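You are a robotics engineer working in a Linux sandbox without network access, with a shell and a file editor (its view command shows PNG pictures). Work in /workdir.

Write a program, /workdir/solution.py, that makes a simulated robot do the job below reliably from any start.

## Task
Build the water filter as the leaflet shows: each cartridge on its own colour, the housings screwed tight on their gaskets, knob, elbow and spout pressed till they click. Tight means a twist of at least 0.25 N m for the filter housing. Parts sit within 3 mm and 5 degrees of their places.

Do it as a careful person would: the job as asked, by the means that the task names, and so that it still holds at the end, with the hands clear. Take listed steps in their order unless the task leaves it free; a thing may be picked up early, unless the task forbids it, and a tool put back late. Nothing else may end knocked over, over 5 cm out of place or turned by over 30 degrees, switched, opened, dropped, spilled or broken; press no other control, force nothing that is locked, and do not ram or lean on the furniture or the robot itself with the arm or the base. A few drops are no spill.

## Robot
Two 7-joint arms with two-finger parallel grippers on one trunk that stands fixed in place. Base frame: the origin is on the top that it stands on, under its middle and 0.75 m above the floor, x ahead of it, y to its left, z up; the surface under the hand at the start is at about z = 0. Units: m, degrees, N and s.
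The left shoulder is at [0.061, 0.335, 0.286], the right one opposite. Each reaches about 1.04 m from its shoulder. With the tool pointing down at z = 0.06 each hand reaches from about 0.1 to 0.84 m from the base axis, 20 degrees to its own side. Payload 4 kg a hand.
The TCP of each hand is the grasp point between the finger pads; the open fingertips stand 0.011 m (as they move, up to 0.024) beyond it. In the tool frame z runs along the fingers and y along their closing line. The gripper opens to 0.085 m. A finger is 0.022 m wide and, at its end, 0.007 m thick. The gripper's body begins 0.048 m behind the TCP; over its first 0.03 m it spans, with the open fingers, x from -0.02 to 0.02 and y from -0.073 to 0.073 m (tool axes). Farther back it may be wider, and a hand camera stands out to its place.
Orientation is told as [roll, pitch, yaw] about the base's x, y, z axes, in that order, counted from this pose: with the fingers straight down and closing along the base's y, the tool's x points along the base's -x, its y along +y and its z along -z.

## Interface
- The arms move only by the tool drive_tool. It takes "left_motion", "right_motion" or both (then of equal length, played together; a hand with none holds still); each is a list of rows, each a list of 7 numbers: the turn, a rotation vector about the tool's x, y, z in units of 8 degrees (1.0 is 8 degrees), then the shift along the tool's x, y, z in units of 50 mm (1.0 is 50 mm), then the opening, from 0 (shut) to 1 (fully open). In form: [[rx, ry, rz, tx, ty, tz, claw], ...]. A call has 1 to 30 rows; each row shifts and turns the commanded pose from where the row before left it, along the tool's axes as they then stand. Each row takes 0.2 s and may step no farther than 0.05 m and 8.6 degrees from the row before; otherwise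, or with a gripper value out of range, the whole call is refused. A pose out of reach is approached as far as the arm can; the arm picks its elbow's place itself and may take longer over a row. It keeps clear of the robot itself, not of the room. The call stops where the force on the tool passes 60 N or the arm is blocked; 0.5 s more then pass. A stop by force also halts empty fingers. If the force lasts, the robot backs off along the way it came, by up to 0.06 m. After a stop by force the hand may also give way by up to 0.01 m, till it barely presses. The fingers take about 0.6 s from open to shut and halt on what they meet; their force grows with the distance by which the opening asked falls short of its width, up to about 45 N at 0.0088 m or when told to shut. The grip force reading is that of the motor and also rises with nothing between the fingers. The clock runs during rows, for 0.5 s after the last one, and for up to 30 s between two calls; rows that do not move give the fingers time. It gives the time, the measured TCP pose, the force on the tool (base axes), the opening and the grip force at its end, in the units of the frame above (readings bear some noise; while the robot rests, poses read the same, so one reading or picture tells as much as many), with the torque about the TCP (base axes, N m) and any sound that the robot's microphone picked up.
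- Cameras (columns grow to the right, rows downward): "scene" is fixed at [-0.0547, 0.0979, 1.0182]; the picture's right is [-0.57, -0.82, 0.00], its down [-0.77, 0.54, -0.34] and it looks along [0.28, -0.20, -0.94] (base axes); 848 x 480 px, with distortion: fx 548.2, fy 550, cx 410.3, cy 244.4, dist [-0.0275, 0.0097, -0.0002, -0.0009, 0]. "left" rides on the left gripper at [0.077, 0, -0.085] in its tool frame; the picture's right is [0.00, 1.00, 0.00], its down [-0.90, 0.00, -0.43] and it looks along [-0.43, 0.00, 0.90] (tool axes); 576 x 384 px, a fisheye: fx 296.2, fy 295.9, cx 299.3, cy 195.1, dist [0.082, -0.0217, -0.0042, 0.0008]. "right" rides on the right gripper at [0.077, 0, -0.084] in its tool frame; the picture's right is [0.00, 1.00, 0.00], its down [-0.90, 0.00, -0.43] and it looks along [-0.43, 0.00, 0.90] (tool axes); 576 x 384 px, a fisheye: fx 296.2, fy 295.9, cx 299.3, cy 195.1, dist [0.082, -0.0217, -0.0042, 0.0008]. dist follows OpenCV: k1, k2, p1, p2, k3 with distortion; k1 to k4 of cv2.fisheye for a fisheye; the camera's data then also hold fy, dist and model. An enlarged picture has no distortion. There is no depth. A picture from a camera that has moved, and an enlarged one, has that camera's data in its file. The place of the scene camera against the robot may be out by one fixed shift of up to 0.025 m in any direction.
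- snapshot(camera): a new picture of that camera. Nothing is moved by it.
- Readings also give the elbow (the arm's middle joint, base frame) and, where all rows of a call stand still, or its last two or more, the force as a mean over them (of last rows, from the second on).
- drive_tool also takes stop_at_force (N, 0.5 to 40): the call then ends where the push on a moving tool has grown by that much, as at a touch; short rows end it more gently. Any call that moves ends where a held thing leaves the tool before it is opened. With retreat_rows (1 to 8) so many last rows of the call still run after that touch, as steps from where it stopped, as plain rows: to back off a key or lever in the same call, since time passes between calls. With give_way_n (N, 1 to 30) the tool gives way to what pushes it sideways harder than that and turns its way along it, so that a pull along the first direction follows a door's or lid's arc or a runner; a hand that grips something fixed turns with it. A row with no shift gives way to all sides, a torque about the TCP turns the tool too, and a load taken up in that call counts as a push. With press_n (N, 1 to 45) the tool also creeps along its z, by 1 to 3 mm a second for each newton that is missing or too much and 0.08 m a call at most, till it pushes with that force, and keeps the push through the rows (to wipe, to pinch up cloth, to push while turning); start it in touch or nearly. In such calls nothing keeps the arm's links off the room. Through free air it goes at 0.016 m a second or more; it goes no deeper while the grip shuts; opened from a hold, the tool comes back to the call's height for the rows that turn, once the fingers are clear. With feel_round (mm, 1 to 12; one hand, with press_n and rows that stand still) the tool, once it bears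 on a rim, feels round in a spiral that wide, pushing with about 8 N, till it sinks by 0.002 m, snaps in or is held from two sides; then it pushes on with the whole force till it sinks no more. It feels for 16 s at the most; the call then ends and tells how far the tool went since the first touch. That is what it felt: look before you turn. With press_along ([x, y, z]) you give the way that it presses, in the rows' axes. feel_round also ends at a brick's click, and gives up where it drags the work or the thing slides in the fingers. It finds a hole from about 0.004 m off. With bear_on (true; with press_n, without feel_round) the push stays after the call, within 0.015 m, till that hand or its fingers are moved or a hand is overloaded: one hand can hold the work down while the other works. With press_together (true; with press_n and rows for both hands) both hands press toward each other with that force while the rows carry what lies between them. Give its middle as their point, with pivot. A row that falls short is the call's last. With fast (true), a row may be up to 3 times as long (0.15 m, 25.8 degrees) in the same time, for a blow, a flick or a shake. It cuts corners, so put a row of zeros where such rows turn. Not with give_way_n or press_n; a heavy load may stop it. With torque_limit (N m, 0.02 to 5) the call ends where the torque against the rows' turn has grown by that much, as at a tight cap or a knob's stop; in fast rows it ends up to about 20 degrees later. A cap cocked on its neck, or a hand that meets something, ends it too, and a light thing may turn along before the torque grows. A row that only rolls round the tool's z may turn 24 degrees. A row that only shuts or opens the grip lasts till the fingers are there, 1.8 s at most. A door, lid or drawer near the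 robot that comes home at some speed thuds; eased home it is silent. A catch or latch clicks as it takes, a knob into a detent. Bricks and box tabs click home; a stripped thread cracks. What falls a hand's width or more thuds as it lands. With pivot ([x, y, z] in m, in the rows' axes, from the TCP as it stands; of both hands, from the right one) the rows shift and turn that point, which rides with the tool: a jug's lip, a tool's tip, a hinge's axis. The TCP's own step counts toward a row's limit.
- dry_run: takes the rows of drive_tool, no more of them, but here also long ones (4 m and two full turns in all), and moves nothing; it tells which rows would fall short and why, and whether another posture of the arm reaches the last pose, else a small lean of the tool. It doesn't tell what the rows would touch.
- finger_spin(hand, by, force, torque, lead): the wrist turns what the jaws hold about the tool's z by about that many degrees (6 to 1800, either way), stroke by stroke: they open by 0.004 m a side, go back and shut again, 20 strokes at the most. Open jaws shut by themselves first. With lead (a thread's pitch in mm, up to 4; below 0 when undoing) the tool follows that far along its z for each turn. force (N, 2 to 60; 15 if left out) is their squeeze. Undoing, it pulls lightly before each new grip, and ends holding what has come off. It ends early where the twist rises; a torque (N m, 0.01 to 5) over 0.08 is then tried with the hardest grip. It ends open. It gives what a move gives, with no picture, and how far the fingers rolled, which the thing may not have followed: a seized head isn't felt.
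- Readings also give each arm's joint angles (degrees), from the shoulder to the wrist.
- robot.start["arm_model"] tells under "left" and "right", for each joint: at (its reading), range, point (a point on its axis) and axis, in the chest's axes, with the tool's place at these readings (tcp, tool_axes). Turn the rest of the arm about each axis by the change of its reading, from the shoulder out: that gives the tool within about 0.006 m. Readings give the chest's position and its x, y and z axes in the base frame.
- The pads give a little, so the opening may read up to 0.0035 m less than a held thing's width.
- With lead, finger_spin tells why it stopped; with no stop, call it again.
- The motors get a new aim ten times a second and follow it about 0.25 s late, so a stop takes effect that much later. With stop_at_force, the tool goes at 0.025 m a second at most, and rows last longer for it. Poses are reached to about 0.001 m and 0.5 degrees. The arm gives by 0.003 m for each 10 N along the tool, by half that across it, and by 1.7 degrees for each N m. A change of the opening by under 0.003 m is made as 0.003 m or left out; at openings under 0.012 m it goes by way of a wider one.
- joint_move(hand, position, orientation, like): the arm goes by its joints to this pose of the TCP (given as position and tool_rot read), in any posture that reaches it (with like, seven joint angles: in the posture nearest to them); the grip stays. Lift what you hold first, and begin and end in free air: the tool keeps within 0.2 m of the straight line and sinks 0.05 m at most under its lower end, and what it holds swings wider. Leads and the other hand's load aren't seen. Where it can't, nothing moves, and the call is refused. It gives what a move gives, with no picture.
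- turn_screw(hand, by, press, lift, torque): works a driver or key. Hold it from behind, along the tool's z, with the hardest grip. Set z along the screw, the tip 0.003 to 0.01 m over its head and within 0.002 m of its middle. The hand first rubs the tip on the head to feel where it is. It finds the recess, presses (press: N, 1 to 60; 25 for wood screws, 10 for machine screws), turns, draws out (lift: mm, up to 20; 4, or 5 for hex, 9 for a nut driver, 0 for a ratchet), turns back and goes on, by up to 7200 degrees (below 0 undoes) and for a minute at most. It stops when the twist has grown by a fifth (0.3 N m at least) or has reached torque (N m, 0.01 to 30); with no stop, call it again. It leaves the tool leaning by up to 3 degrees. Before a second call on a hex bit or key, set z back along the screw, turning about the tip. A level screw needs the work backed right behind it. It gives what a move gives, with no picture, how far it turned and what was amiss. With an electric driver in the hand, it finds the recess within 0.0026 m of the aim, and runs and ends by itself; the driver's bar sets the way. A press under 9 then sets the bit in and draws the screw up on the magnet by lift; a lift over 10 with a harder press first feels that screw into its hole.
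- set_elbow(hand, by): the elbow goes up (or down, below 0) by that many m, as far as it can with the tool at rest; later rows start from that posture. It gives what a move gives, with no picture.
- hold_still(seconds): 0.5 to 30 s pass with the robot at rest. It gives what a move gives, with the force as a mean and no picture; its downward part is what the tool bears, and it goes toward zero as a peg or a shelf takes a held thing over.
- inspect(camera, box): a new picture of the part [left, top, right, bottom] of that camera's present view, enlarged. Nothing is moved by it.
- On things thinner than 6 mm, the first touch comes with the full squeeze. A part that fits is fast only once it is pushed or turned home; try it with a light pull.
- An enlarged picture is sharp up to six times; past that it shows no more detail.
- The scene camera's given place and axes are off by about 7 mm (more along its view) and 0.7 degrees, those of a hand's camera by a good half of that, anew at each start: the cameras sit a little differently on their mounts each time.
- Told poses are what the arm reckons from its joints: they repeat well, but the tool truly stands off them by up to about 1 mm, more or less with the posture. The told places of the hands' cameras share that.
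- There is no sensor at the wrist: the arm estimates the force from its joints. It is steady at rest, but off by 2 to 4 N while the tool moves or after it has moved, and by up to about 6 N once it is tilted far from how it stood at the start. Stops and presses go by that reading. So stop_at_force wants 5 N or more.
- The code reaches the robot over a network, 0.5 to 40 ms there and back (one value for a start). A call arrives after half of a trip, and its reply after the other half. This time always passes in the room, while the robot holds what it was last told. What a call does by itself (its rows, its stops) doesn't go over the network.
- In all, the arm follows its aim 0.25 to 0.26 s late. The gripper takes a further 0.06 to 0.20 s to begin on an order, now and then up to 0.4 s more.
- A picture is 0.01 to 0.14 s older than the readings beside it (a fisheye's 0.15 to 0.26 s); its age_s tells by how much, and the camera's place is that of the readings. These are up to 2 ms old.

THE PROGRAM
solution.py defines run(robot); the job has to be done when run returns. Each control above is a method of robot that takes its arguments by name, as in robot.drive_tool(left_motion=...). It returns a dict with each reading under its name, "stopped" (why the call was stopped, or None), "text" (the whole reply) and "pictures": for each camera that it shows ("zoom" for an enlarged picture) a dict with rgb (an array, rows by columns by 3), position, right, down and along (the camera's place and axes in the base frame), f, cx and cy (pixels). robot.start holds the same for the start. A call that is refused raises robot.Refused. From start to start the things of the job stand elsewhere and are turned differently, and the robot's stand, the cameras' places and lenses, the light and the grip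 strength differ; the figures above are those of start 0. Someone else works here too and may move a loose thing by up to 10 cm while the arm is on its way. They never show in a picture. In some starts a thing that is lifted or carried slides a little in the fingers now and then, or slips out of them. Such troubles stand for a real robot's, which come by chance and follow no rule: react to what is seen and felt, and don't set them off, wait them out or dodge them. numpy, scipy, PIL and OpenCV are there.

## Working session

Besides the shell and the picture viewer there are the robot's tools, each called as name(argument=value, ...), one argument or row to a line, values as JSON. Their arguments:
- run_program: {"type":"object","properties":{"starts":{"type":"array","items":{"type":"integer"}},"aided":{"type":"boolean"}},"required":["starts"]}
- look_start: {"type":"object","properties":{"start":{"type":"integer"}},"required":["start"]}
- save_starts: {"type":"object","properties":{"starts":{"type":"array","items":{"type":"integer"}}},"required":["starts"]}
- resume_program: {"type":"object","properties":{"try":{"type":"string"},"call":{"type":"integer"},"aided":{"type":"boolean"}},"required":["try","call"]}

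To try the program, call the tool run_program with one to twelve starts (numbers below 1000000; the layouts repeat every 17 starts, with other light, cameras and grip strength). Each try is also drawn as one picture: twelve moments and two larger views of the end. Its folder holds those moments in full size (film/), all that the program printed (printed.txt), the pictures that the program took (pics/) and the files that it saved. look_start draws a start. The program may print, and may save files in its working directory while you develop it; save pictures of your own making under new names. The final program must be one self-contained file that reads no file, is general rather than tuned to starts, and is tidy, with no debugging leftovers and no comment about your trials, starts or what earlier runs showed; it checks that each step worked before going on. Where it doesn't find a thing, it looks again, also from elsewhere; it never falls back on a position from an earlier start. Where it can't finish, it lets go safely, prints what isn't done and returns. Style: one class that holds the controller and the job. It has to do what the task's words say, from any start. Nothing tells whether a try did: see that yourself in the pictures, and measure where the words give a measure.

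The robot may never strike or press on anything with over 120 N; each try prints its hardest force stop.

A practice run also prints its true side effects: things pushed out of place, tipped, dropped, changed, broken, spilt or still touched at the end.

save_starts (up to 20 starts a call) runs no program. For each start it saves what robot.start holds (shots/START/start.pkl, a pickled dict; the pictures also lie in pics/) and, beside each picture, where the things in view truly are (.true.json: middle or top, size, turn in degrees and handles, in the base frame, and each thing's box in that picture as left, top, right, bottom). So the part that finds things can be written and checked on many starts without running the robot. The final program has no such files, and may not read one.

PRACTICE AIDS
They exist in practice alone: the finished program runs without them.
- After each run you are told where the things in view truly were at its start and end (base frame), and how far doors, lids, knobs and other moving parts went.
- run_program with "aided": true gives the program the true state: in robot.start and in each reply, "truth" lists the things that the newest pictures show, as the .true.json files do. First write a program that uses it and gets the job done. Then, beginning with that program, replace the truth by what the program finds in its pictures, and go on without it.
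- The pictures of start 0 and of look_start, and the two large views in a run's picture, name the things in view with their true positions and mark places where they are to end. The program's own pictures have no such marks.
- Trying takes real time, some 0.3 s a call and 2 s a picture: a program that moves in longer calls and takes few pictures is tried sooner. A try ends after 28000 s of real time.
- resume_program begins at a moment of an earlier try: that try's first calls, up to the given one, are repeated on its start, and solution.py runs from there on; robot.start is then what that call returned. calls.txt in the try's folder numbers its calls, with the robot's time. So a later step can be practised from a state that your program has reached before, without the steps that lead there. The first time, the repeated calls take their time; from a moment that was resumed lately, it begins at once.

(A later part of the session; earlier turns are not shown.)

```bash
cd /workdir; cat dev/lg.sh; cat dev/debug.py; cat dev/mk.sh; ls runs | tail -20
```

```text
#!/bin/bash
# dev/lg.sh RUN [from-regex] : compact log
grep -v "      \. " /workdir/runs/$1/log.txt | awk -v p="${2:-.}" '$0~p{f=1} f' | cut -c1-170


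# ======== development logging ========
import re as _re, base64 as _b64, zlib as _zl, pickle as _pk, traceback as _tb, time as _tm
np.set_printoptions(precision=4, suppress=True, linewidth=250)
_LOG = open('log.txt', 'w'); _S = Record(n=0, last='', name='', job=None, fits=[], pics=0)
def _p(*a): print('%6.1f' % _S.job.state['time_s'], *a, file=_LOG, flush=True)
def _ps(p): return '(%.1f %.1f %.1f|%.1f %.1f %.1f)' % (*p[:3, 3] * 1e3, *Rotation.from_matrix(p[:3, :3]).as_rotvec(degrees=True))
def _draw(view, model, pose, text):
    im = view.rgb[:, :, ::-1].astype(np.uint8).copy(); q = project(view, model, inv(view.camera) @ pose)
    for u in q.at[0][q.seen[0]]: cv2.circle(im, (int(u[0] * 16), int(u[1] * 16)), 16, (0, 255, 255), -1, cv2.LINE_AA, 4)
    _S.n += 1; cv2.putText(im, '%d %s' % (_S.n, text), (5, 22), 0, .7, (255, 255, 255), 2); cv2.imwrite('fit%03d.jpg' % _S.n, im)
_bf = best_fit
def best_fit(views, model, guesses, pivot=None):
    view = views[-1]; guesses = list(guesses); s, p = out = _bf(views, model, guesses, pivot); name = _S.name; poses = guesses[0][0]
    if p is None: p = poses.reshape(-1, 4, 4)[len(poses.reshape(-1,4,4))//2]
    if len(model) < 9: return out
    _draw(view, model, p, '%s %.2f' % (name, s)); _S.prev = _S.last; _S.last = '#%d %.2f' % (_S.n, s)
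    _S.fits.append(dict(n=_S.n, pic=view.pic, name=name, camera=view.camera, tool=view.tool, pose=p, score=s, veil=cv2.imencode('.png', np.uint16(np.minimum(view.veil, 6) * 1e4))[1], model=model.astype(np.float32), prior=poses.reshape(-1,4,4)[len(poses.reshape(-1,4,4))//2]))
    return out
def _wrap(name, before=None, after=None):
    f = getattr(FilterBuilder, name)
    def g(self, *a, **k):
        _S.job = self; c = before(self, *a, **k) if before else None
        r = f(self, *a, **k)
        if after: after(self, r, c, *a, **k)
        return r
    setattr(FilterBuilder, name, g)
def _call(J, r, c, control, **k):
    st = J.state; h = k.get('hand') or ('left' if 'left_motion' in k else 'right' if 'right_motion' in k else None)
    if not h: return
    ex = [l[:260] for l in st['text'].split('\n') if not l.startswith(('left', 'right', 'time_s', 'chest', 'stops so', 'stopped in'))]
    o = {a: b for a, b in k.items() if a in ('stop_at_force', 'press_n', 'feel_round')}
    _p('      .', control[0], h[0], len(k.get(h + '_motion', [])), (np.array(st[h + '_position']) * 1e3).round(1).tolist(), 'F', st[h + '_contact_force'], 'T', st[h + '_ft_torque'][2], 'w', st[h + '_gripper_width'], 'q', [round(st[h + '_joint angles'][i]) for i in (2, 6)], *o.values(), _re.sub('the force on the tool changed by as much.*', 'touch', (st['stopped'] or '').replace('stopped in ',''))[:200], *ex)
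_oc = FilterBuilder.call
def _nc(J, control, **k):
    _S.job = J; rb = J.robot
    class P:
        Refused = rb.Refused
        def __getattr__(s, n):
            def f(**kk):
                J.robot = rb; r = getattr(rb, n)(**kk); J.state.update(r); _call(J, r, None, control, **k); return r
            return f
    J.robot = P()
    try: return _oc(J, control, **k)
    finally: J.robot = rb
FilterBuilder.call = _nc
def _look(J, r, c, *a, **k): _S.pics += 1; r.pic = _S.pics
_wrap('look', after=_look)
def _nm(t): _S.name = t.kind.name; return t
_wrap('follow', lambda J, t, *a: _nm(t).pose, lambda J, r, c, t, *a: _p('   follow', t.kind.name, _S.last, r, 'd', _ps(frame(middle(t.kind, t.pose) - middle(t.kind, c), t.pose[:3, :3] @ c[:3, :3].T))))
_wrap('follow_load', lambda J, v: _nm(J.load).grip, lambda J, r, c, v: _p('   load', _S.last, r, 'd', _ps(frame(J.load.grip[:3, 3] - c[:3, 3], J.load.grip[:3, :3] @ c[:3, :3].T))))
_wrap('examine', lambda J, t, *a: _nm(t), after=lambda J, r, c, t, h, seat, *a: _p('   examine', _S.last, _ps(J.offset(t, seat)), 'lean %.1f' % lean(J.offset(t, seat)), t.fast))
_wrap('settle', after=lambda J, r, c, h, g, w=.0007: w < .001 and _p('      . settled', _ps(inv(g) @ J.tool(h))))
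_wrap('note', after=lambda J, t, c, k, p, v: _p('  found', k.name, middle(k, p), 'lean %d' % lean(p), '%.2f' % likeness([J.veiled(v, t)], k, p), t.colour if k is CARTRIDGE else '', 'pic', v.pic))
_wrap('locate', lambda J, t, v: _nm(t).pose, lambda J, r, c, t, v: _p('   locate', _S.last, any(t is o for o in J.things), middle(t.kind, t.pose), 'lean %.0f' % lean(t.pose), 'd', _ps(frame(middle(t.kind, t.pose) - middle(t.kind, c), t.pose[:3, :3] @ c[:3, :3].T))))
_wrap('forget', lambda J, t: _p('   forget', t.kind.name, middle(t.kind, t.pose)))
_wrap('bare_spots', after=lambda J, r, c: _p('   bare spots', np.round(r, 2).tolist()))
_wrap('calibrate', lambda J, h: J.mounts[h], lambda J, r, c, h: _p('calibrated', h, _ps(inv(c) @ J.mounts[h]), 'base', _ps(J.base.pose), np.round(np.float64(J.neck_colours), 2).tolist()))
_wrap('choose', after=lambda J, r, *a: _p('  plan', r.thing.kind.name, r.hand, 'cost %.1f tilt %d w %.3f' % (r.cost, 180 - lean(r.thing.pose @ r.grasp), r.width), middle(r.thing.kind, r.thing.pose), 'lean %d' % lean(r.thing.pose), '' if r.stop is None else 'via ' + _ps(r.stop)))
_wrap('install', lambda J, k, s: _p('INSTALL', k.name))
for _n in ('insert', 'screw', 'push_home', 'strip_down', 'find_base', 'set_down'): _wrap(_n, lambda J, *a, _n=_n, **k: _p('  ' + _n))
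_wrap('press', after=lambda J, r, *a: _p('   press', r))
_print = print
def print(*a, **k):
    _print(*a, **k)
    if 'file' not in k: _p('!!', *a)
_KINDS = {k.name: k for k in PARTS}
class _Pick(_pk.Pickler):
    def persistent_id(s, o): return next((n for n, k in [*_KINDS.items(), *enumerate([*NECKS, INLET, STEM, OUTLET])] if k is o), None) if isinstance(o, (Record, np.ndarray)) else None
    def reducer_override(s, o): return NotImplemented
class _Unp(_pk.Unpickler):
    def persistent_load(s, n): return _KINDS[n] if isinstance(n, str) else [*NECKS, INLET, STEM, OUTLET][n]
def _dump(J, *a):
    import io
    d = {k: v for k, v in vars(J).items() if k not in ('robot', 'troubles', 'install')}
    d['state'] = {k: v for k, v in J.state.items() if k != 'pictures'}; d['lenses'] = {h: {**l, 'rgb': np.zeros(l['rgb'].shape[:2], bool)} for h, l in J.lenses.items()}
    con = [(t, t.kind) for t in J.things if t is J.base]
    for t, k in con: t.kind = Record(**{**vars(k), 'contrasts': len(k.contrasts)})
    b = io.BytesIO(); _Pick(b).dump(d)
    for t, k in con: t.kind = k
    _S.states[J.state['time_s']] = _zl.compress(b.getvalue())
_S.states = {}; _wrap('attempt', _dump)
def _drop(J):
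    t = J.load; _S.drop = None; _p('** DROP', t.kind.name, middle(t.kind, t.pose)); J.set_fingers(t.hand, t.width + max(t.kind.room, .012))
    J.forget(t); J.release(); raise RuntimeError('dropped')
def _picked(J, r, c, plan):
    t = plan.thing; _S.drop = None
    if not getattr(t, 'dropped', 0) and _S.dropped.count(len(J.steps)) < 1 and _S.rng.random() < DROP.get(t.kind.name, 0):
        _S.drop = _S.rng.choice(['mid', 'mid', 'mid', 'mid', 'hover', 'low']); _S.dropped.append(len(J.steps))
_S.drop = None; _S.dropped = []; _wrap('pick', after=_picked)
_sw = FilterBuilder.swing
def _swing(J, hand, a, b):
    if _S.drop == 'mid' and J.load and J.load.hand == hand:
        _S.drop = None; _sw(J, hand, a, a + (b - a) * _S.rng.uniform(.03, 1)); _drop(J)
    _sw(J, hand, a, b)
FilterBuilder.swing = _swing
_wrap('lower', lambda J, *a: J.load and _S.drop == 'hover' and _drop(J), lambda J, *a: J.load and _S.drop == 'low' and _drop(J))
def run(robot):
    if STATE:
        import io
        J = _S.job = FilterBuilder.__new__(FilterBuilder); vars(J).update(_Unp(io.BytesIO(_zl.decompress(_b64.b64decode(STATE)))).load())
        J.robot, J.troubles = robot, (RuntimeError, robot.Refused); J.prepare = lambda h: None; J.base.kind.contrasts = BASE.contrasts[:J.base.kind.contrasts]
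        _p('resumed', robot.start.get('time_s')); J.steps = J.steps[:NSTEPS]
    else: J = _S.job = FilterBuilder(robot)
    _S.rng = np.random.default_rng(int(abs(sum(J.state['left_joint angles']) + 7 * sum(J.state['right_position'])) * 1e4) + SEED)
    inst = J.install
    def install(k, s):
        if ONLY and k.name not in ONLY: return
        try: inst(k, s)
        except RuntimeError as e:
            if not DROP: raise
            print('FAILED', e); J.withdraw()
            for q in PARTS: q.count -= J.missing(q)
    J.install = install
    try: J.build()
    except Exception: _p(_tb.format_exc()); _print('crashed')
    _p('END cpu %d' % _tm.process_time())
    _pk.dump(_S.fits, open('fits.pkl', 'wb')); _pk.dump(_S.states, open('states.pkl', 'wb'))
#!/bin/bash
# dev/mk.sh final | [DROP="dict(elbow=1)"] [SEED=n] [FROM="run time"] [NSTEPS=n] dev/mk.sh [only kinds...]
cd /workdir
if [ "$1" = final ]; then cat src/[a-e]_*.py > solution.py; else (cat src/[a-e]_*.py dev/debug.py; echo "ONLY='$*'.split(); DROP=${DROP:-dict()}; SEED=${SEED:-0}; NSTEPS=${NSTEPS:-99}"
python3 - $FROM <<'P'
import sys,pickle,base64
if len(sys.argv)<3: print('STATE=None')
else:
    S=pickle.load(open(f'runs/{sys.argv[1]}/states.pkl','rb')); t=min(S,key=lambda t:abs(t-float(sys.argv[2])))
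    print('STATE=%r'%base64.b64encode(S[t]))
    L=[l.split() for l in open(f'runs/{sys.argv[1]}/calls.txt') if l[0].isdigit()]
    print('state at',t,'calls',[l for l in L if abs(float(l[1])-t)<.3],file=sys.stderr)
P
) > solution.py; fi
python3 -c "import runpy,os;os.chdir('/tmp');runpy.run_path('/workdir/solution.py')"
017_start4
017_start7
018_start3
018_start4
018_start9
019_start9
020_start9
021_start12
021_start3
021_start4
021_start9
022_start4
023_start34
023_start35
023_start36
023_start37
023_start38
023_start41
023_start42
023_start46
```

```bash
cd /workdir; dev/lg.sh 023_start35 "INSTALL housing" | head -150
```

```text
 485.7 INSTALL housing
 485.7   plan housing right cost 1.2 tilt 23 w 0.055 [ 0.203  -0.4191  0.0531] lean 0 
 502.1    follow housing #65 0.56 True d (-0.3 0.7 0.3|0.0 -0.2 0.0)
 507.9    follow housing #66 0.47 True d (0.2 -0.2 0.3|-0.1 -0.0 -0.0)
 511.6   insert
 518.7    load #67 0.50 True d (0.0 -0.1 -0.1|0.1 -0.0 -0.0)
 518.7    follow base #68 0.48 True d (0.4 0.5 0.1|-0.0 -0.0 -0.0)
 525.5    load #69 0.48 True d (-0.0 0.2 -0.0|-0.1 -0.0 0.0)
 525.5    follow base #70 0.62 True d (0.2 0.1 0.1|-0.0 -0.0 -0.1)
 533.2    follow base #71 0.75 True d (0.3 0.6 -0.0|-0.0 0.0 -0.1)
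 533.2    examine #72 0.53 (0.3 0.0 42.5|-0.3 0.1 0.0) lean 0.3 False
 533.2   screw
 540.1    follow housing #73 0.61 True d (0.5 -1.0 -0.8|0.1 0.1 0.0)
 544.4    follow housing #74 0.56 True d (0.3 -0.3 0.0|0.0 -0.1 -0.0)
 675.0    follow base #75 0.63 True d (-0.5 0.8 0.1|-0.0 -0.0 0.5)
 675.0    examine #76 0.55 (0.5 -0.1 33.5|-0.3 -0.3 0.0) lean 0.5 True
 675.0 INSTALL housing
 675.0   plan housing right cost 7.9 tilt 27 w 0.055 [ 0.2257 -0.504   0.0317] lean 90 
 690.5    follow housing #77 0.53 True d (-0.4 -0.1 0.2|0.3 0.2 -0.4)
 694.9    follow housing #78 0.41 True d (0.1 0.0 -0.8|-0.3 -0.2 -0.5)
 700.6   insert
 712.4    load #79 0.57 True d (-0.1 -0.2 0.4|0.1 -0.3 -0.1)
 712.4    follow base #80 0.69 True d (0.4 -0.1 -0.0|0.0 -0.0 -0.1)
 719.1    load #81 0.47 True d (-0.1 -0.6 -1.0|0.3 -0.7 -0.7)
 719.1    follow base #82 0.40 True d (-0.1 0.8 0.2|-0.0 -0.0 0.0)
 726.8    follow base #83 0.31 True d (0.1 0.2 0.0|-0.0 0.0 0.0)
 726.8    examine #84 0.54 (0.2 0.4 42.4|0.3 -0.0 -0.0) lean 0.3 False
 726.8   screw
 737.0    follow housing #85 0.56 True d (-0.5 -0.8 -1.1|0.2 0.1 0.0)
 741.3    follow housing #86 0.55 True d (0.0 -0.5 0.1|0.0 -0.0 0.0)
 872.6    follow base #87 0.63 True d (0.0 -0.1 0.1|0.0 0.0 -0.1)
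 872.6    examine #88 0.50 (0.4 0.8 33.5|-0.2 -0.1 0.0) lean 0.2 True
 872.6 INSTALL housing
 880.0    bare spots [[0.44, -0.57, 0.0], [0.41, -0.32, 0.0], [0.43, -0.47, 0.0], [0.24, -0.45, 0.0], [0.23, -0.57, 0.0]]
 880.0   plan housing right cost 8.3 tilt 21 w 0.055 [ 0.0926 -0.4755  0.0289] lean 90 via (410.0 -370.0 28.0|-69.3 69.3 69.3)
 889.1    follow housing #89 0.39 True d (-0.8 -0.2 -0.7|-0.7 -0.2 0.1)
 894.8    follow housing #90 0.30 True d (-0.3 2.0 -0.1|0.3 0.1 -0.6)
 900.5   set_down
 907.3    load #91 0.22 True d (-0.0 0.2 0.4|0.1 -0.5 0.2)
 913.7   plan housing left cost 4.1 tilt 26 w 0.055 [ 0.4101 -0.3205  0.0283] lean 90 
 928.8    follow housing #92 0.53 True d (2.0 -2.5 -0.8|-0.2 -0.0 0.9)
 935.2    follow housing #93 0.51 True d (0.2 -0.0 -0.3|-0.3 -0.0 -0.3)
 938.7   insert
 948.0 !! housing: it found no way there; nothing moved
 948.0   insert
 948.0 !! housing: it found no way there; nothing moved
 948.0   set_down
 960.2    load #94 0.50 True d (-0.3 0.6 0.3|-0.1 -0.5 0.2)
 966.0   plan housing left cost 4.8 tilt 34 w 0.055 [ 0.4122 -0.3231  0.0271] lean 90 
 971.6    follow housing #95 0.49 True d (-0.6 -0.1 0.3|0.2 0.0 0.7)
 976.6    follow housing #96 0.53 True d (-0.0 0.5 0.2|0.2 0.0 -0.1)
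 980.3   insert
 991.6    load #97 0.48 True d (-0.2 0.5 0.3|-0.1 -0.3 0.2)
 991.6    follow base #98 0.49 True d (-0.5 -0.6 -0.1|0.0 -0.0 0.1)
 997.7    load #99 0.50 True d (-0.2 -0.2 -0.1|-0.1 -0.2 0.2)
 997.7    follow base #100 0.42 True d (0.4 -0.1 -0.2|0.0 -0.0 -0.1)
1005.6    follow base #101 0.34 True d (-0.3 -0.2 -0.0|-0.0 -0.0 -0.0)
1005.6    examine #102 0.55 (0.1 0.1 42.4|-1.3 0.3 145.0) lean 1.0 False
1005.6   screw
1023.6    follow housing #103 0.52 True d (-0.5 -0.3 -1.0|0.4 0.3 0.2)
1029.5    follow housing #104 0.43 True d (-0.1 -0.3 0.1|0.0 -0.1 -0.0)
1162.7    follow base #105 0.58 True d (-6.7 2.6 0.3|0.0 0.0 -2.0)
1162.7    forget housing [ 0.2034 -0.2102  0.0909]
1162.7 !! housing: the housing doesn't show on its seat
1183.4   found housing [ 0.2015 -0.203   0.082 ] lean 0 0.48  pic 86
1197.6    locate #107 0.47 True [ 0.2013 -0.2026  0.0819] lean 1 d (-0.1 0.4 -0.1|0.6 0.3 0.0)
1197.6   screw
1202.7    follow housing #108 0.54 True d (0.4 0.2 -0.4|-0.1 0.2 -0.0)
1207.1    follow housing #109 0.59 True d (-0.2 -0.2 -0.1|-0.1 0.1 -0.0)
1223.4    follow base #110 0.78 True d (4.2 1.0 -0.2|-0.0 0.0 0.1)
1223.4    examine #111 0.49 (0.3 -0.5 32.8|0.0 -0.3 -0.0) lean 0.3 True
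1223.4 INSTALL spout
1223.4   plan spout right cost 3.9 tilt 23 w 0.009 [ 0.3045 -0.5863  0.0727] lean 3 
1239.5    follow spout #112 0.39 True d (0.7 -1.0 0.3|-1.3 0.1 1.9)
1245.5    follow spout #113 0.44 True d (0.3 -1.0 0.1|-0.2 -0.2 1.0)
1249.7   insert
1249.7 !! spout: the spout can't be put there as it is held
1249.7   insert
1249.7 !! spout: the spout can't be put there as it is held
1249.7   set_down
1254.7    load #114 0.31 True d (0.3 0.1 -0.2|-0.2 0.1 -0.1)
1260.9   plan spout right cost 4.2 tilt 25 w 0.009 [ 0.3055 -0.5888  0.0733] lean 1 
1266.4    follow spout #115 0.38 True d (-0.4 1.1 0.1|0.0 0.3 -0.5)
1274.6    follow spout #116 0.38 True d (-0.2 -5.7 -0.3|1.1 0.3 0.2)
1281.1   insert
1289.5    load #117 0.27 True d (0.9 -0.4 -0.4|0.4 0.5 0.1)
1289.5    follow base #118 0.36 True d (0.3 0.2 -0.0|-0.0 -0.0 -0.1)
1293.4    load #119 0.28 True d (0.2 -0.0 -0.1|0.1 0.1 0.1)
1293.4    follow base #120 0.35 True d (0.2 0.1 -0.0|0.0 0.0 0.0)
1315.0 !! spout: the spout doesn't go in
1315.0   insert
1317.9    load #121 0.44 True d (4.0 0.3 -2.4|-0.2 2.8 -0.0)
1317.9    follow base #122 0.38 True d (-0.3 0.0 0.0|-0.0 0.0 0.1)
1323.1    load #123 0.33 True d (0.5 0.0 -0.3|0.0 0.3 0.1)
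1323.1    follow base #124 0.27 True d (-0.0 0.0 0.0|0.0 -0.0 0.0)
1344.9 !! spout: the spout doesn't go in
1344.9   set_down
1352.5    load #125 0.36 True d (-0.7 -0.2 0.5|0.1 -0.6 -0.2)
1358.2   plan spout right cost 4.1 tilt 24 w 0.009 [ 0.3054 -0.5928  0.0714] lean 2 
1362.7    follow spout #126 0.00 False d (0.0 0.0 0.0|0.0 0.0 0.0)
1362.7    forget spout [ 0.3054 -0.5928  0.0714]
1362.7 !! spout: the spout isn't where it was
1370.8   found spout [ 0.2844 -0.6408  0.0115] lean 92 0.35  pic 103
1384.2    forget spout [ 0.2844 -0.6408  0.0115]
1384.2    locate #127 0.00 False [ 0.2844 -0.6408  0.0115] lean 92 d (0.0 0.0 0.0|0.0 0.0 0.0)
1514.2   found spout [0.3552 0.0265 0.0724] lean 3 0.29  pic 111
1538.8    forget spout [0.3552 0.0265 0.0724]
1538.8    locate #128 0.00 False [0.3552 0.0265 0.0724] lean 3 d (0.0 0.0 0.0|0.0 0.0 0.0)
1608.4   found spout [0.1843 0.4003 0.0725] lean 3 0.41  pic 117
1632.4    forget spout [0.1843 0.4003 0.0725]
1632.4    locate #129 0.00 False [0.1843 0.4003 0.0725] lean 3 d (0.0 0.0 0.0|0.0 0.0 0.0)
1632.4   found spout [0.2146 0.3997 0.0725] lean 3 0.29  pic 117
1640.2    forget spout [0.2146 0.3997 0.0725]
1640.2    locate #130 0.00 False [0.2146 0.3997 0.0725] lean 3 d (0.0 0.0 0.0|0.0 0.0 0.0)
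1650.8   found spout [ 0.285  -0.6412  0.0127] lean 91 0.35  pic 122
1667.1    locate #131 0.20 True [ 0.2842 -0.6409  0.0068] lean 93 d (-0.7 0.3 -5.9|13.5 21.4 2.2)
1671.6    bare spots [[0.42, -0.52, 0.0], [0.4, -0.42, 0.0], [0.41, -0.32, 0.0], [0.43, -0.62, 0.0], [0.19, -0.58, 0.0], [0.18, -0.39, 0.0]]
1671.6   plan spout right cost 11.6 tilt 50 w 0.009 [ 0.2842 -0.6409  0.0068] lean 93 
1685.2    follow spout #132 0.28 True d (3.2 -4.0 -0.4|-1.3 0.5 5.4)
1689.7    follow spout #133 0.00 False d (0.0 0.0 0.0|0.0 0.0 0.0)
1689.7    forget spout [ 0.2874 -0.6448  0.0064]
1689.7 !! spout: the spout isn't where it was
1907.5   found spout [0.4561 0.4012 0.0724] lean 3 0.34  pic 138
1931.2    forget spout [0.4561 0.4012 0.0724]
1931.2    locate #134 0.00 False [0.4561 0.4012 0.0724] lean 3 d (0.0 0.0 0.0|0.0 0.0 0.0)
1931.2   found spout [0.4953 0.3988 0.0724] lean 3 0.30  pic 138
1937.3    forget spout [0.4953 0.3988 0.0724]
1937.3    locate #135 0.00 False [0.4953 0.3988 0.0724] lean 3 d (0.0 0.0 0.0|0.0 0.0 0.0)
1946.7   found spout [ 0.2821 -0.6391  0.0092] lean 92 0.41  pic 143
1963.2    locate #136 0.27 True [ 0.2814 -0.6388  0.0071] lean 92 d (-0.7 0.3 -2.1|0.2 0.7 -0.5)
1967.8    bare spots [[0.42, -0.52, 0.0], [0.4, -0.42, 0.0], [0.41, -0.32, 0.0], [0.43, -0.62, 0.0], [0.19, -0.58, 0.0], [0.18, -0.39, 0.0]]
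1967.8   plan spout right cost 8.8 tilt 43 w 0.009 [ 0.2814 -0.6388  0.0071] lean 91 
1982.9    follow spout #137 0.36 True d (0.0 -0.6 0.6|-0.4 0.2 -0.2)
1986.8    follow spout #138 0.36 True d (0.3 0.6 1.1|-1.4 1.2 0.1)
1991.8   insert
2003.6    load #139 0.35 True d (-0.1 0.1 -0.3|-0.0 0.0 -0.0)
2003.6    follow base #140 0.00 False d (0.0 0.0 0.0|0.0 0.0 0.0)
2003.6   find_base
2009.1 !! spout: the base has moved
2009.1   insert
2017.1    load #141 0.36 True d (-0.0 -0.0 -0.1|0.0 -0.0 -0.1)
2017.1    follow base #142 0.00 False d (0.0 0.0 0.0|0.0 0.0 0.0)
2017.1   find_base
2022.4 !! spout: the base has moved
2022.4   set_down
2035.4    load #143 0.32 True d (-0.0 -0.2 0.6|0.0 -0.3 -0.0)
2053.8    bare spots [[0.42, -0.52, 0.0], [0.4, -0.42, 0.0], [0.41, -0.32, 0.0], [0.44, -0.62, 0.0], [0.19, -0.58, 0.0], [0.18, -0.39, 0.0]]
2053.8   plan spout right cost 8.2 tilt 41 w 0.009 [ 0.2819 -0.638   0.0091] lean 89 
2070.1    follow spout #144 0.36 True d (-0.8 -0.9 0.6|-0.2 0.3 0.1)
2074.1    follow spout #145 0.30 True d (0.3 0.5 0.4|-0.6 0.5 0.0)
```

```bash
cd /workdir; dev/lg.sh 023_start38 | grep -v "True d" | head -150
```

```text
  10.4   find_base
  43.1 calibrated left (-3.5 0.3 2.9|0.2 0.0 0.1) base (337.2 -201.3 0.3|-0.1 0.0 49.2) [[0.69, -0.83, 1.0], [0.22, -0.3, 0.86], [-0.35, -0.74, 1.02]]
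  53.0   find_base
  81.9 calibrated right (-4.6 1.9 -4.3|0.0 -0.1 -0.4) base (337.4 -201.3 -1.0|-0.1 0.0 49.4) [[0.61, -0.83, 1.06], [0.17, -0.29, 0.93], [-0.38, -0.68, 1.06]]
  81.9 INSTALL elbow
  89.8   found housing [ 0.2519 -0.4192  0.0525] lean 0 0.58  pic 11
  89.8   found housing [ 0.1597 -0.5172  0.0287] lean 90 0.60  pic 11
  89.8   found knob [ 0.3543 -0.415   0.0135] lean 0 0.84  pic 11
  89.8   found elbow [ 0.3545 -0.4886  0.0219] lean 0 0.67  pic 11
  89.8   found spout [ 0.3537 -0.5869  0.0717] lean 3 0.43  pic 11
 106.0   found housing [ 0.2853 -0.6006  0.0308] lean 90 0.32  pic 12
 120.8   found gasket [0.3473 0.0197 0.0119] lean 0 0.70  pic 13
 120.8   found gasket [0.3475 0.1039 0.0112] lean 0 0.69  pic 13
 120.8   found gasket [0.3476 0.1885 0.0105] lean 0 0.67  pic 13
 120.8   found cartridge [0.2464 0.1039 0.0434] lean 0 0.69 [ 0.5915 -1.0069  1.408 ] pic 13
 120.8   found cartridge [0.2467 0.1889 0.0426] lean 0 0.64 [ 0.0645 -0.0595  1.1636] pic 13
 120.8   found cartridge [0.2465 0.0198 0.0438] lean 0 0.54 [-0.6797 -0.6395  1.4139] pic 13
 120.8   plan elbow right cost 2.9 tilt 15 w 0.018 [ 0.3545 -0.4886  0.0219] lean 0 
 144.8   insert
 175.4    press True
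 178.9    examine #8 0.71 (0.1 0.3 29.0|0.6 0.0 -0.5) lean 0.6 True
 178.9 INSTALL knob
 178.9   plan knob right cost 0.8 tilt 6 w 0.026 [ 0.3543 -0.415   0.0135] lean 0 
 196.1   insert
 216.6    press True
 220.6    examine #16 0.77 (-0.1 0.3 42.0|0.6 -0.1 -0.0) lean 0.6 True
 220.6 INSTALL gasket
 220.6   plan gasket left cost 0.9 tilt 0 w 0.006 [0.3473 0.0197 0.0119] lean 0 
 246.3   insert
 268.4    examine #24 0.59 (0.6 1.0 30.0|-0.3 0.2 0.0) lean 0.3 False
 268.4 INSTALL gasket
 268.4   plan gasket left cost 0.7 tilt 0 w 0.006 [0.3475 0.1039 0.0112] lean 0 
 286.3   insert
 307.3    examine #32 0.59 (-0.6 1.1 29.4|-0.3 -0.6 0.0) lean 0.6 False
 307.3 INSTALL gasket
 307.3   plan gasket left cost 0.8 tilt 0 w 0.006 [0.3476 0.1885 0.0105] lean 0 
 324.2   insert
 329.7 !! gasket: stopped (left hand): the held thing left the tool; the commanded pose is now the measured one
 329.7   insert
 332.4    load #35 0.00 False d (0.0 0.0 0.0|0.0 0.0 0.0)
 332.4 !! gasket: the gasket doesn't show in the hand
 332.4   set_down
 339.6    load #36 0.00 False d (0.0 0.0 0.0|0.0 0.0 0.0)
 346.9   plan gasket left cost 0.3 tilt 0 w 0.006 [0.3469 0.1888 0.0142] lean 0 
 351.7    follow gasket #37 0.00 False d (0.0 0.0 0.0|0.0 0.0 0.0)
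 351.7    forget gasket [0.3469 0.1888 0.0142]
 351.7 !! gasket: the gasket isn't where it was
 380.4   found gasket [ 0.4821 -0.2406  0.0038] lean 0 0.73  pic 44
 388.8    locate #38 0.65 True [ 0.4831 -0.2402  0.0028] lean 2 d (0.9 0.4 -0.9|-0.7 1.0 0.1)
 388.8   plan gasket right cost 3.4 tilt 1 w 0.006 [ 0.4831 -0.2402  0.0028] lean 1 
 413.2   insert
 423.3    load #41 0.00 False d (0.0 0.0 0.0|0.0 0.0 0.0)
 423.3 !! gasket: the gasket doesn't show in the hand
 423.3   insert
 427.0    load #42 0.00 False d (0.0 0.0 0.0|0.0 0.0 0.0)
 427.0 !! gasket: the gasket doesn't show in the hand
 427.0   set_down
 440.1    forget gasket [ 0.483  -0.2406  0.0069]
 441.5 !! gasket: it slipped out of the fingers
 454.5   found gasket [ 0.4799 -0.2308  0.0034] lean 0 0.78  pic 52
 461.6    locate #44 0.65 True [ 0.4802 -0.2305  0.003 ] lean 2 d (0.3 0.3 -0.4|-0.6 1.5 0.0)
 461.6   plan gasket right cost 2.6 tilt 1 w 0.006 [ 0.4802 -0.2305  0.003 ] lean 1 
 484.4   insert
 507.6    examine #52 0.63 (-0.3 -1.1 30.0|0.2 0.0 -0.0) lean 0.2 False
 507.6 INSTALL cartridge
 507.6   plan cartridge right cost 0.3 tilt 7 w 0.035 [0.2464 0.1039 0.0434] lean 0 
 525.4   insert
 547.9    examine #60 0.58 (0.0 0.1 30.1|0.0 -0.3 0.0) lean 0.3 False
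 547.9 INSTALL cartridge
 547.9   plan cartridge right cost 0.0 tilt 0 w 0.035 [0.2467 0.1889 0.0426] lean 0 
 564.3   insert
 587.3    examine #68 0.67 (-0.5 0.3 30.1|0.2 0.6 -0.0) lean 0.6 False
 587.3 INSTALL cartridge
 587.3   plan cartridge left cost 0.0 tilt 0 w 0.035 [0.2465 0.0198 0.0438] lean 0 
 612.0   insert
 631.1    examine #76 0.60 (-0.1 0.3 29.9|0.0 0.0 -0.0) lean 0.0 False
 631.1 INSTALL housing
 631.1   plan housing right cost 0.5 tilt 16 w 0.055 [ 0.2519 -0.4192  0.0525] lean 0 
 646.7    follow housing #77 0.00 False d (0.0 0.0 0.0|0.0 0.0 0.0)
 646.7    forget housing [ 0.2519 -0.4192  0.0525]
 646.7 !! housing: the housing isn't where it was
 652.0   found housing [ 0.2822 -0.4925  0.0515] lean 0 0.55  pic 76
 662.9    locate #78 0.46 True [ 0.2817 -0.4924  0.0532] lean 0 d (-0.5 0.1 1.7|-0.1 0.1 -0.0)
 662.9   plan housing right cost 0.1 tilt 8 w 0.055 [ 0.2817 -0.4924  0.0532] lean 0 
 676.6   insert
 697.7    examine #86 0.61 (-0.1 0.0 41.6|0.1 -0.0 -0.0) lean 0.1 False
 697.7   screw
 840.0    examine #90 0.53 (-0.2 -0.4 32.9|0.1 -0.0 0.0) lean 0.2 True
 840.0 INSTALL housing
 840.0   plan housing right cost 5.1 tilt 42 w 0.055 [ 0.1597 -0.5172  0.0287] lean 90 
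 858.8   insert
 885.7    examine #98 0.57 (-0.1 0.2 40.3|0.3 0.1 -0.0) lean 0.3 False
 885.7   screw
1030.4    examine #102 0.59 (-0.6 0.2 32.9|0.5 0.2 -0.0) lean 0.5 True
1030.4 INSTALL housing
1052.4    bare spots [[0.45, -0.3, 0.0], [0.28, -0.45, 0.0], [0.47, -0.54, 0.0], [0.5, 0.19, 0.0], [0.43, 0.3, 0.0]]
1052.4   plan housing right cost 8.9 tilt 17 w 0.055 [ 0.2853 -0.6006  0.0308] lean 90 via (500.0 140.0 28.0|-69.3 69.3 69.3)
1079.3   set_down
1098.0   plan housing left cost 3.3 tilt 42 w 0.055 [0.5003 0.19   0.027 ] lean 90 
1125.1   insert
1153.7    examine #113 0.52 (-0.0 -0.2 41.5|-0.2 -0.1 0.0) lean 0.2 False
1153.7   screw
1306.3    examine #117 0.59 (-0.4 -0.3 32.4|0.1 -0.1 0.0) lean 0.2 True
1306.3 INSTALL spout
1306.3   plan spout right cost 0.5 tilt 6 w 0.009 [ 0.3537 -0.5869  0.0717] lean 3 
1328.8   insert
1346.7 !! spout: the right hand met something
1346.7   insert
1350.3    load #122 0.00 False d (0.0 0.0 0.0|0.0 0.0 0.0)
1350.3 !! spout: the spout doesn't show in the hand
1350.3   set_down
1371.1   plan spout right cost 1.0 tilt 8 w 0.009 [ 0.3539 -0.5836  0.0707] lean 3 
1384.0    follow spout #124 0.00 False d (0.0 0.0 0.0|0.0 0.0 0.0)
1384.0    forget spout [ 0.3539 -0.5836  0.0707]
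1384.0 !! spout: the spout isn't where it was
1393.7   found spout [ 0.3906 -0.6356  0.011 ] lean 91 0.29  pic 115
1408.1    forget spout [ 0.3906 -0.6356  0.011 ]
1408.1    locate #125 0.00 False [ 0.3906 -0.6356  0.011 ] lean 92 d (0.0 0.0 0.0|0.0 0.0 0.0)
1428.5   found spout [ 0.3892 -0.6381  0.0109] lean 92 0.36  pic 119
1450.4    locate #126 0.29 True [ 0.3877 -0.6393  0.0051] lean 97 d (-1.4 -1.2 -5.9|3.4 4.0 1.5)
1454.8    bare spots [[0.42, -0.42, 0.0], [0.26, -0.49, 0.0], [0.45, -0.32, 0.0], [0.16, -0.46, 0.0], [0.2, -0.57, 0.0], [0.46, -0.52, 0.0], [0.3, -0.59, 0.0], [0.22, -0.
1454.8   plan spout right cost 13.5 tilt 2 w 0.009 [ 0.3877 -0.6393  0.0051] lean 97 via (397.5 -490.0 11.0|-70.8 -70.8 -68.3)
1475.5   set_down
1493.2   plan spout left cost 6.1 tilt 37 w 0.009 [ 0.4199 -0.4199  0.0064] lean 91 
1521.6   insert
1533.8    follow base #133 0.00 False d (0.0 0.0 0.0|0.0 0.0 0.0)
1533.8   find_base
1541.4 !! spout: the base has moved
1541.4   insert
1551.3    follow base #135 0.00 False d (0.0 0.0 0.0|0.0 0.0 0.0)
1551.3   find_base
1558.8 !! spout: the base has moved
1558.8   set_down
1589.2    bare spots [[0.25, -0.48, 0.0], [0.42, -0.58, 0.0], [0.31, -0.57, 0.0], [0.15, -0.45, 0.0], [0.2, -0.57, 0.0], [0.46, -0.27, 0.0], [0.33, -0.41, 0.0], [0.2, -0.
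1589.2   plan spout left cost 10.5 tilt 43 w 0.009 [ 0.42   -0.4181  0.0042] lean 91 
1618.5   insert
1633.3    follow base #140 0.00 False d (0.0 0.0 0.0|0.0 0.0 0.0)
1633.3   find_base
1640.7 !! spout: the base has moved
1640.7   insert
1650.7    follow base #142 0.00 False d (0.0 0.0 0.0|0.0 0.0 0.0)
1650.7   find_base
1658.1 !! spout: the base has moved
1658.1   set_down
1688.0    bare spots [[0.26, -0.52, 0.0], [0.2, -0.43, 0.0], [0.42, -0.58, 0.0], [0.31, -0.43, 0.0], [0.46, -0.27, 0.0], [0.32, -0.61, 0.0], [0.17, -0.58, 0.0]]
1688.0   plan spout right cost 16.9 tilt 4 w 0.009 [ 0.4204 -0.4196  0.0035] lean 91 via (385.4 -576.5 11.0|35.9 -86.8 34.7)
1707.8   set_down
1735.5    bare spots [[0.42, -0.43, 0.0], [0.25, -0.48, 0.0], [0.45, -0.33, 0.0], [0.15, -0.45, 0.0], [0.2, -0.57, 0.0], [0.46, -0.53, 0.0], [0.2, -0.36, 0.0]]
1735.5   plan spout right cost 9.2 tilt 55 w 0.009 [ 0.3207 -0.61    0.0084] lean 91 
1760.7   insert
```

```bash
cd /workdir; dev/lg.sh 023_start46 | head -90
```

```text
  10.7   find_base
  41.9 calibrated left (0.5 0.7 -7.3|-0.4 -0.2 -0.1) base (356.1 -203.4 -0.5|0.0 -0.0 10.1) [[0.69, -0.86, 1.01], [0.22, -0.31, 0.87], [-0.23, -0.69, 1.0]]
  51.3   find_base
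  80.0 calibrated right (-1.6 0.8 -0.5|0.4 0.2 -0.1) base (355.9 -203.9 -0.8|0.0 -0.0 10.0) [[0.63, -0.79, 1.09], [0.22, -0.29, 0.93], [-0.29, -0.73, 1.09]]
  80.0 INSTALL elbow
  87.7   found housing [ 0.2522 -0.369   0.0527] lean 0 0.65  pic 11
  87.7   found housing [ 0.1499 -0.4756  0.0284] lean 90 0.50  pic 11
  87.7   found housing [ 0.313  -0.5016  0.0314] lean 90 0.37  pic 11
  87.7   found knob [ 0.3547 -0.3651  0.0132] lean 0 0.82  pic 11
  87.7   found elbow [ 0.3542 -0.4395  0.0221] lean 0 0.72  pic 11
  87.7   found spout [ 0.3545 -0.5365  0.0719] lean 2 0.47  pic 11
 113.1   found gasket [0.3354 0.2609 0.011 ] lean 0 0.72  pic 13
 113.1   found gasket [0.3376 0.1767 0.0108] lean 0 0.72  pic 13
 113.1   found gasket [0.3397 0.0923 0.0111] lean 0 0.68  pic 13
 113.1   found cartridge [0.237  0.1743 0.0426] lean 0 0.67 [ 0.6404 -1.0535  1.3262] pic 13
 113.1   found cartridge [0.2345 0.2594 0.0422] lean 0 0.66 [ 0.102  -0.0885  1.0732] pic 13
 113.1   found cartridge [0.2391 0.0899 0.0439] lean 0 0.63 [-0.6415 -0.7525  1.3642] pic 13
 127.7    bare spots [[0.48, -0.44, 0.0], [0.48, -0.34, 0.0], [0.44, -0.62, 0.0], [0.14, -0.62, 0.0]]
 127.7   plan elbow right cost 15.1 tilt 51 w 0.018 [ 0.3542 -0.4395  0.0221] lean 0 
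 149.4    follow elbow #1 0.68 True d (0.3 -0.6 -0.0|-0.1 -0.2 -0.6)
 154.8    follow elbow #2 0.70 True d (0.1 0.2 -0.0|-0.0 0.1 -0.1)
 159.7   insert
 179.3    load #3 0.48 True d (1.3 -0.6 8.4|0.1 10.6 1.1)
 179.3    follow base #4 0.53 True d (-0.4 0.3 -0.0|-0.0 -0.0 -0.1)
 186.5    load #5 0.51 True d (-0.2 0.2 -0.1|-0.5 -0.5 -0.2)
 186.5    follow base #6 0.35 True d (-0.2 -0.1 -0.1|-0.0 0.0 -0.0)
 210.6 !! elbow: the elbow doesn't go in
 210.6   insert
 210.6 !! elbow: the elbow can't be put there as it is held
 210.6   set_down
 237.5    load #7 0.57 True d (-1.8 -0.0 5.9|0.3 3.9 0.2)
 257.1    bare spots [[0.48, -0.44, 0.0], [0.48, -0.34, 0.0], [0.44, -0.62, 0.0], [0.14, -0.62, 0.0]]
 257.1   plan elbow right cost 15.1 tilt 50 w 0.018 [ 0.3545 -0.44    0.0242] lean 0 
 278.7    follow elbow #8 0.24 True d (-11.9 -2.4 -0.0|0.0 -0.1 -7.2)
 283.6    follow elbow #9 0.00 False d (0.0 0.0 0.0|0.0 0.0 0.0)
 283.6    forget elbow [ 0.3425 -0.4424  0.0242]
 283.6 !! elbow: the elbow isn't where it was
1017.2   found elbow [ 0.2321 -0.196   0.0481] lean 0 0.42  pic 48
1056.7    forget elbow [ 0.2321 -0.196   0.0481]
1056.7    locate #10 0.00 False [ 0.2321 -0.196   0.0481] lean 0 d (0.0 0.0 0.0|0.0 0.0 0.0)
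1216.0   found elbow [ 0.6037 -0.8021  0.0117] lean 89 0.53  pic 55
1254.7    forget elbow [ 0.6037 -0.8021  0.0117]
1254.7    locate #11 0.00 False [ 0.6037 -0.8021  0.0117] lean 90 d (0.0 0.0 0.0|0.0 0.0 0.0)
1254.7   found elbow [ 0.606  -0.7834  0.0112] lean 90 0.49  pic 55
1261.2    forget elbow [ 0.606  -0.7834  0.0112]
1261.2    locate #12 0.00 False [ 0.606  -0.7834  0.0112] lean 90 d (0.0 0.0 0.0|0.0 0.0 0.0)
1261.2   found elbow [ 0.5957 -0.8015  0.0194] lean 90 0.49  pic 55
1268.6    forget elbow [ 0.5957 -0.8015  0.0194]
1268.6    locate #13 0.00 False [ 0.5957 -0.8015  0.0194] lean 90 d (0.0 0.0 0.0|0.0 0.0 0.0)
1268.6   found elbow [ 0.5838 -0.7912  0.0221] lean 0 0.48  pic 55
1275.8    forget elbow [ 0.5838 -0.7912  0.0221]
1275.8    locate #14 0.00 False [ 0.5838 -0.7912  0.0221] lean 0 d (0.0 0.0 0.0|0.0 0.0 0.0)
1275.8   found elbow [ 0.5976 -0.7829  0.0194] lean 90 0.45  pic 55
1283.0    forget elbow [ 0.5976 -0.7829  0.0194]
1283.0    locate #15 0.00 False [ 0.5976 -0.7829  0.0194] lean 90 d (0.0 0.0 0.0|0.0 0.0 0.0)
1392.9 !! elbow: not found: elbow
1443.8    forget housing [ 0.313  -0.5016  0.0314]
1443.8   found elbow [ 0.3439 -0.4416  0.0123] lean 90 0.38  pic 71
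1472.1    forget elbow [ 0.3439 -0.4416  0.0123]
1472.1    locate #16 0.00 False [ 0.3439 -0.4416  0.0123] lean 90 d (0.0 0.0 0.0|0.0 0.0 0.0)
1476.4   found housing [ 0.3136 -0.502   0.0326] lean 90 0.13  pic 74
1490.3    locate #17 0.50 True [ 0.3128 -0.5014  0.0321] lean 90 d (-0.8 0.6 -0.5|-0.1 -0.0 -0.4)
1490.3   found elbow [ 0.3439 -0.4416  0.0123] lean 90 0.00  pic 74
1518.0    forget elbow [ 0.3439 -0.4416  0.0123]
1518.0    locate #18 0.00 False [ 0.3439 -0.4416  0.0123] lean 90 d (0.0 0.0 0.0|0.0 0.0 0.0)
1654.0   found elbow [-0.0904  0.0327  0.0221] lean 0 0.34  pic 83
1654.0 !! elbow: there is no free way for the left hand
1654.0   plan elbow right cost 6.1 tilt 23 w 0.018 [-0.0904  0.0327  0.0221] lean 0 
1684.0 !! elbow: there is no free way for the right hand
1684.0   plan elbow right cost 8.9 tilt 47 w 0.018 [-0.0904  0.0327  0.0221] lean 0 
1684.0 !! elbow: there is no free way for the right hand
1684.0   plan elbow right cost 9.1 tilt 23 w 0.018 [-0.0904  0.0327  0.0221] lean 0 
1684.0 !! elbow: there is no free way for the right hand
1684.0   plan elbow right cost 11.9 tilt 47 w 0.018 [-0.0904  0.0327  0.0221] lean 0 
1684.0 !! elbow: there is no free way for the right hand
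1684.0   plan elbow right cost 12.1 tilt 23 w 0.018 [-0.0904  0.0327  0.0221] lean 0 
1684.0 !! elbow: there is no free way for the right hand
1684.0 !! Stopped, as the elbow couldn't be fitted. Not done: elbow, knob, gasket, gasket, gasket, cartridge, cartridge, cartridge, housing, housing, housing, spout
1684.0 END cpu 1280
```

```bash
cd /workdir; dev/lg.sh 023_start34 "INSTALL gasket" | grep -v "True d" | head -70; echo; dev/lg.sh 023_start42 "INSTALL housing" | grep -v "True d" | head -70
```

```text
 213.8 INSTALL gasket
 213.8   plan gasket left cost 0.6 tilt 0 w 0.006 [0.3411 0.1749 0.0118] lean 0 
 240.3   insert
 260.7    examine #24 0.59 (-0.9 -0.5 34.7|-1.9 7.7 -29.2) lean 7.8 False
 260.7   strip_down
 266.6    examine #26 0.44 (-0.5 0.2 32.7|-0.1 2.0 -0.0) lean 2.0 False
 272.4    examine #28 0.61 (-1.1 -0.3 29.6|0.7 -0.3 -0.0) lean 0.7 False
 272.4 INSTALL gasket
 272.4   plan gasket left cost 0.9 tilt 0 w 0.006 [0.3392 0.259  0.0119] lean 0 
 292.8   insert
 300.2    load #31 0.00 False d (0.0 0.0 0.0|0.0 0.0 0.0)
 300.2 !! gasket: the gasket doesn't show in the hand
 300.2   insert
 317.6    forget gasket [ 0.3408 -0.1112  0.048 ]
 317.6 !! gasket: the gasket doesn't show on its seat
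 324.0   found gasket [ 0.3396 -0.1115  0.0444] lean 0 0.37  pic 37
 331.0    forget gasket [ 0.3396 -0.1115  0.0444]
 331.0    locate #38 0.00 False [ 0.3396 -0.1115  0.0444] lean 0 d (0.0 0.0 0.0|0.0 0.0 0.0)
 397.6   found gasket [ 0.3405 -0.1102  0.0469] lean 0 0.52  pic 50
 407.3    forget gasket [ 0.3405 -0.1102  0.0469]
 407.3    locate #39 0.21 False [ 0.3405 -0.1102  0.0469] lean 0 d (0.0 0.0 0.0|0.0 0.0 0.0)
 422.2   found gasket [ 0.3395 -0.1098  0.0342] lean 0 0.37  pic 55
 432.7    locate #40 0.29 True [ 0.339  -0.1089  0.0364] lean 2 d (-0.4 0.9 2.2|-1.3 0.5 -0.0)
 432.7   strip_down
 439.4    forget gasket [ 0.339  -0.1089  0.0364]
 439.4 !! gasket: the gasket doesn't show on its seat
 529.0   found gasket [ 0.3391 -0.1096  0.0341] lean 0 0.21  pic 74
 540.3    locate #43 0.63 True [ 0.3388 -0.1075  0.0416] lean 24 d (-0.4 2.1 7.6|-22.6 -4.8 1.1)
 540.3   plan gasket right cost 11.7 tilt 23 w 0.006 [ 0.3388 -0.1075  0.0416] lean 23 
 559.3 !! gasket: the right hand met something
 559.3   plan gasket left cost 7.8 tilt 23 w 0.006 [ 0.3389 -0.1085  0.0422] lean 23 
 576.2    follow gasket #45 0.00 False d (0.0 0.0 0.0|0.0 0.0 0.0)
 576.2    forget gasket [ 0.3389 -0.1085  0.0422]
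 576.2 !! gasket: the gasket isn't where it was
 586.9   found gasket [ 0.3404 -0.1125  0.0295] lean 0 0.43  pic 80
 594.9    locate #46 0.61 True [ 0.3404 -0.1125  0.032 ] lean 0 d (0.1 -0.0 2.5|0.1 0.1 -0.0)
 594.9 INSTALL gasket
 594.9   plan gasket left cost 1.1 tilt 0 w 0.006 [0.3375 0.343  0.0121] lean 0 
 611.3   insert
 631.8    examine #54 0.69 (-1.3 0.0 29.8|0.2 -0.3 0.0) lean 0.3 False
 631.8 INSTALL cartridge
 631.8   plan cartridge right cost 0.8 tilt 7 w 0.035 [0.2389 0.257  0.0447] lean 0 
 659.2   insert
 681.5    examine #62 0.59 (-0.2 0.1 30.9|0.3 -0.1 0.0) lean 0.3 False
 681.5 INSTALL cartridge
 681.5   plan cartridge left cost 0.9 tilt 23 w 0.035 [0.2371 0.3418 0.0441] lean 0 
 707.8   insert
 727.1    examine #70 0.55 (-0.3 -0.5 30.4|0.1 0.2 -0.0) lean 0.2 False
 727.1 INSTALL cartridge
 727.1   plan cartridge right cost 0.0 tilt 0 w 0.035 [0.2408 0.1729 0.0448] lean 0 
 753.4   insert
 774.5    examine #78 0.62 (-0.8 0.1 30.3|0.5 0.8 -0.0) lean 1.0 False
 774.5 INSTALL housing
 774.5   plan housing left cost 0.4 tilt 0 w 0.055 [ 0.2516 -0.2676  0.0519] lean 0 
 802.1   insert
 821.0    examine #86 0.60 (-0.5 -0.3 41.8|-0.2 0.2 -0.0) lean 0.3 False
 821.0   screw
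 965.3    examine #90 0.54 (-0.4 -0.0 33.3|-0.0 0.0 -0.0) lean 0.1 True
 965.3 INSTALL housing
 965.3   plan housing left cost 1.1 tilt 15 w 0.055 [ 0.252  -0.3542  0.0522] lean 0 
 982.7   insert
1003.9    examine #98 0.45 (-0.4 0.3 41.7|0.2 0.3 -0.0) lean 0.4 False
1003.9   screw
1154.7    examine #102 0.57 (-0.1 -0.4 32.9|0.2 0.1 0.0) lean 0.2 True
1154.7 INSTALL housing
1154.7   plan housing left cost 6.0 tilt 27 w 0.055 [ 0.2886 -0.4387  0.0313] lean 89 
1179.0 !! housing: the left hand falls short
1179.0   plan housing left cost 7.5 tilt 38 w 0.055 [ 0.2881 -0.4396  0.0311] lean 89 
1195.6   insert
1220.5    examine #112 0.54 (-0.1 0.0 42.7|-0.1 0.2 -0.0) lean 0.2 False

 488.5 INSTALL housing
 488.5   plan housing right cost 1.1 tilt 24 w 0.055 [ 0.2009 -0.4148  0.0516] lean 0 
 515.4   insert
 537.4    examine #72 0.54 (-0.1 -0.2 42.5|-0.1 0.2 -0.0) lean 0.2 False
 537.4   screw
 679.6    examine #76 0.62 (0.2 -0.5 32.8|-0.6 0.1 -0.0) lean 0.6 True
 679.6 INSTALL housing
 700.2    bare spots [[0.44, -0.56, 0.0], [0.23, -0.45, 0.0], [0.23, -0.55, 0.0], [0.47, 0.2, 0.0], [0.41, 0.29, 0.0]]
 700.2   plan housing right cost 8.6 tilt 6 w 0.055 [ 0.0888 -0.6425  0.0313] lean 89 via (265.4 -514.6 28.0|100.8 41.8 -100.8)
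 727.4   set_down
 743.9   plan housing right cost 4.8 tilt 34 w 0.055 [ 0.2306 -0.5498  0.0319] lean 90 
 761.2   insert
 797.8    examine #87 0.35 (0.1 0.1 43.6|0.1 -0.1 0.0) lean 0.2 False
 797.8   screw
 942.4    examine #91 0.54 (0.4 0.2 32.7|-0.1 -0.0 -0.0) lean 0.1 True
 942.4 INSTALL housing
 962.8    bare spots [[0.44, -0.57, 0.0], [0.24, -0.44, 0.0], [0.23, -0.54, 0.0], [0.46, 0.21, 0.0], [0.41, 0.3, 0.0]]
 962.8   plan housing right cost 10.9 tilt 29 w 0.055 [ 0.0099 -0.4249  0.0323] lean 90 via (440.0 -620.0 28.0|-69.3 69.3 69.3)
 987.2   set_down
 987.2 !! housing: there is no free way for the right hand
 987.2   insert
 987.2 !! housing: the housing can't be put there as it is held
 987.2   set_down
 995.1 !! housing: the right hand falls short
 995.1   set_down
 998.0 !! housing: the right hand falls short
 998.0   set_down
1000.9 !! housing: the right hand falls short
1000.9   set_down
1003.8 !! housing: the right hand falls short
1003.8   set_down
1047.0    bare spots [[0.44, -0.57, 0.0], [0.23, -0.52, 0.0], [0.49, 0.19, 0.0], [0.42, 0.28, 0.0]]
1047.0   plan housing right cost 11.1 tilt 37 w 0.055 [ 0.0154 -0.4243  0.0285] lean 90 via (194.6 -555.4 28.0|-35.2 84.9 35.2)
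1069.8   set_down
1075.6 !! housing: the right hand falls short
1075.6   insert
1075.6 !! housing: the housing can't be put there as it is held
1075.6   set_down
1078.9 !! housing: the right hand falls short
1078.9   set_down
1082.2 !! housing: the right hand falls short
1082.2 !! Stopped, as the housing couldn't be fitted. Not done: housing, spout
1082.2   set_down
1108.0 END cpu 90
```

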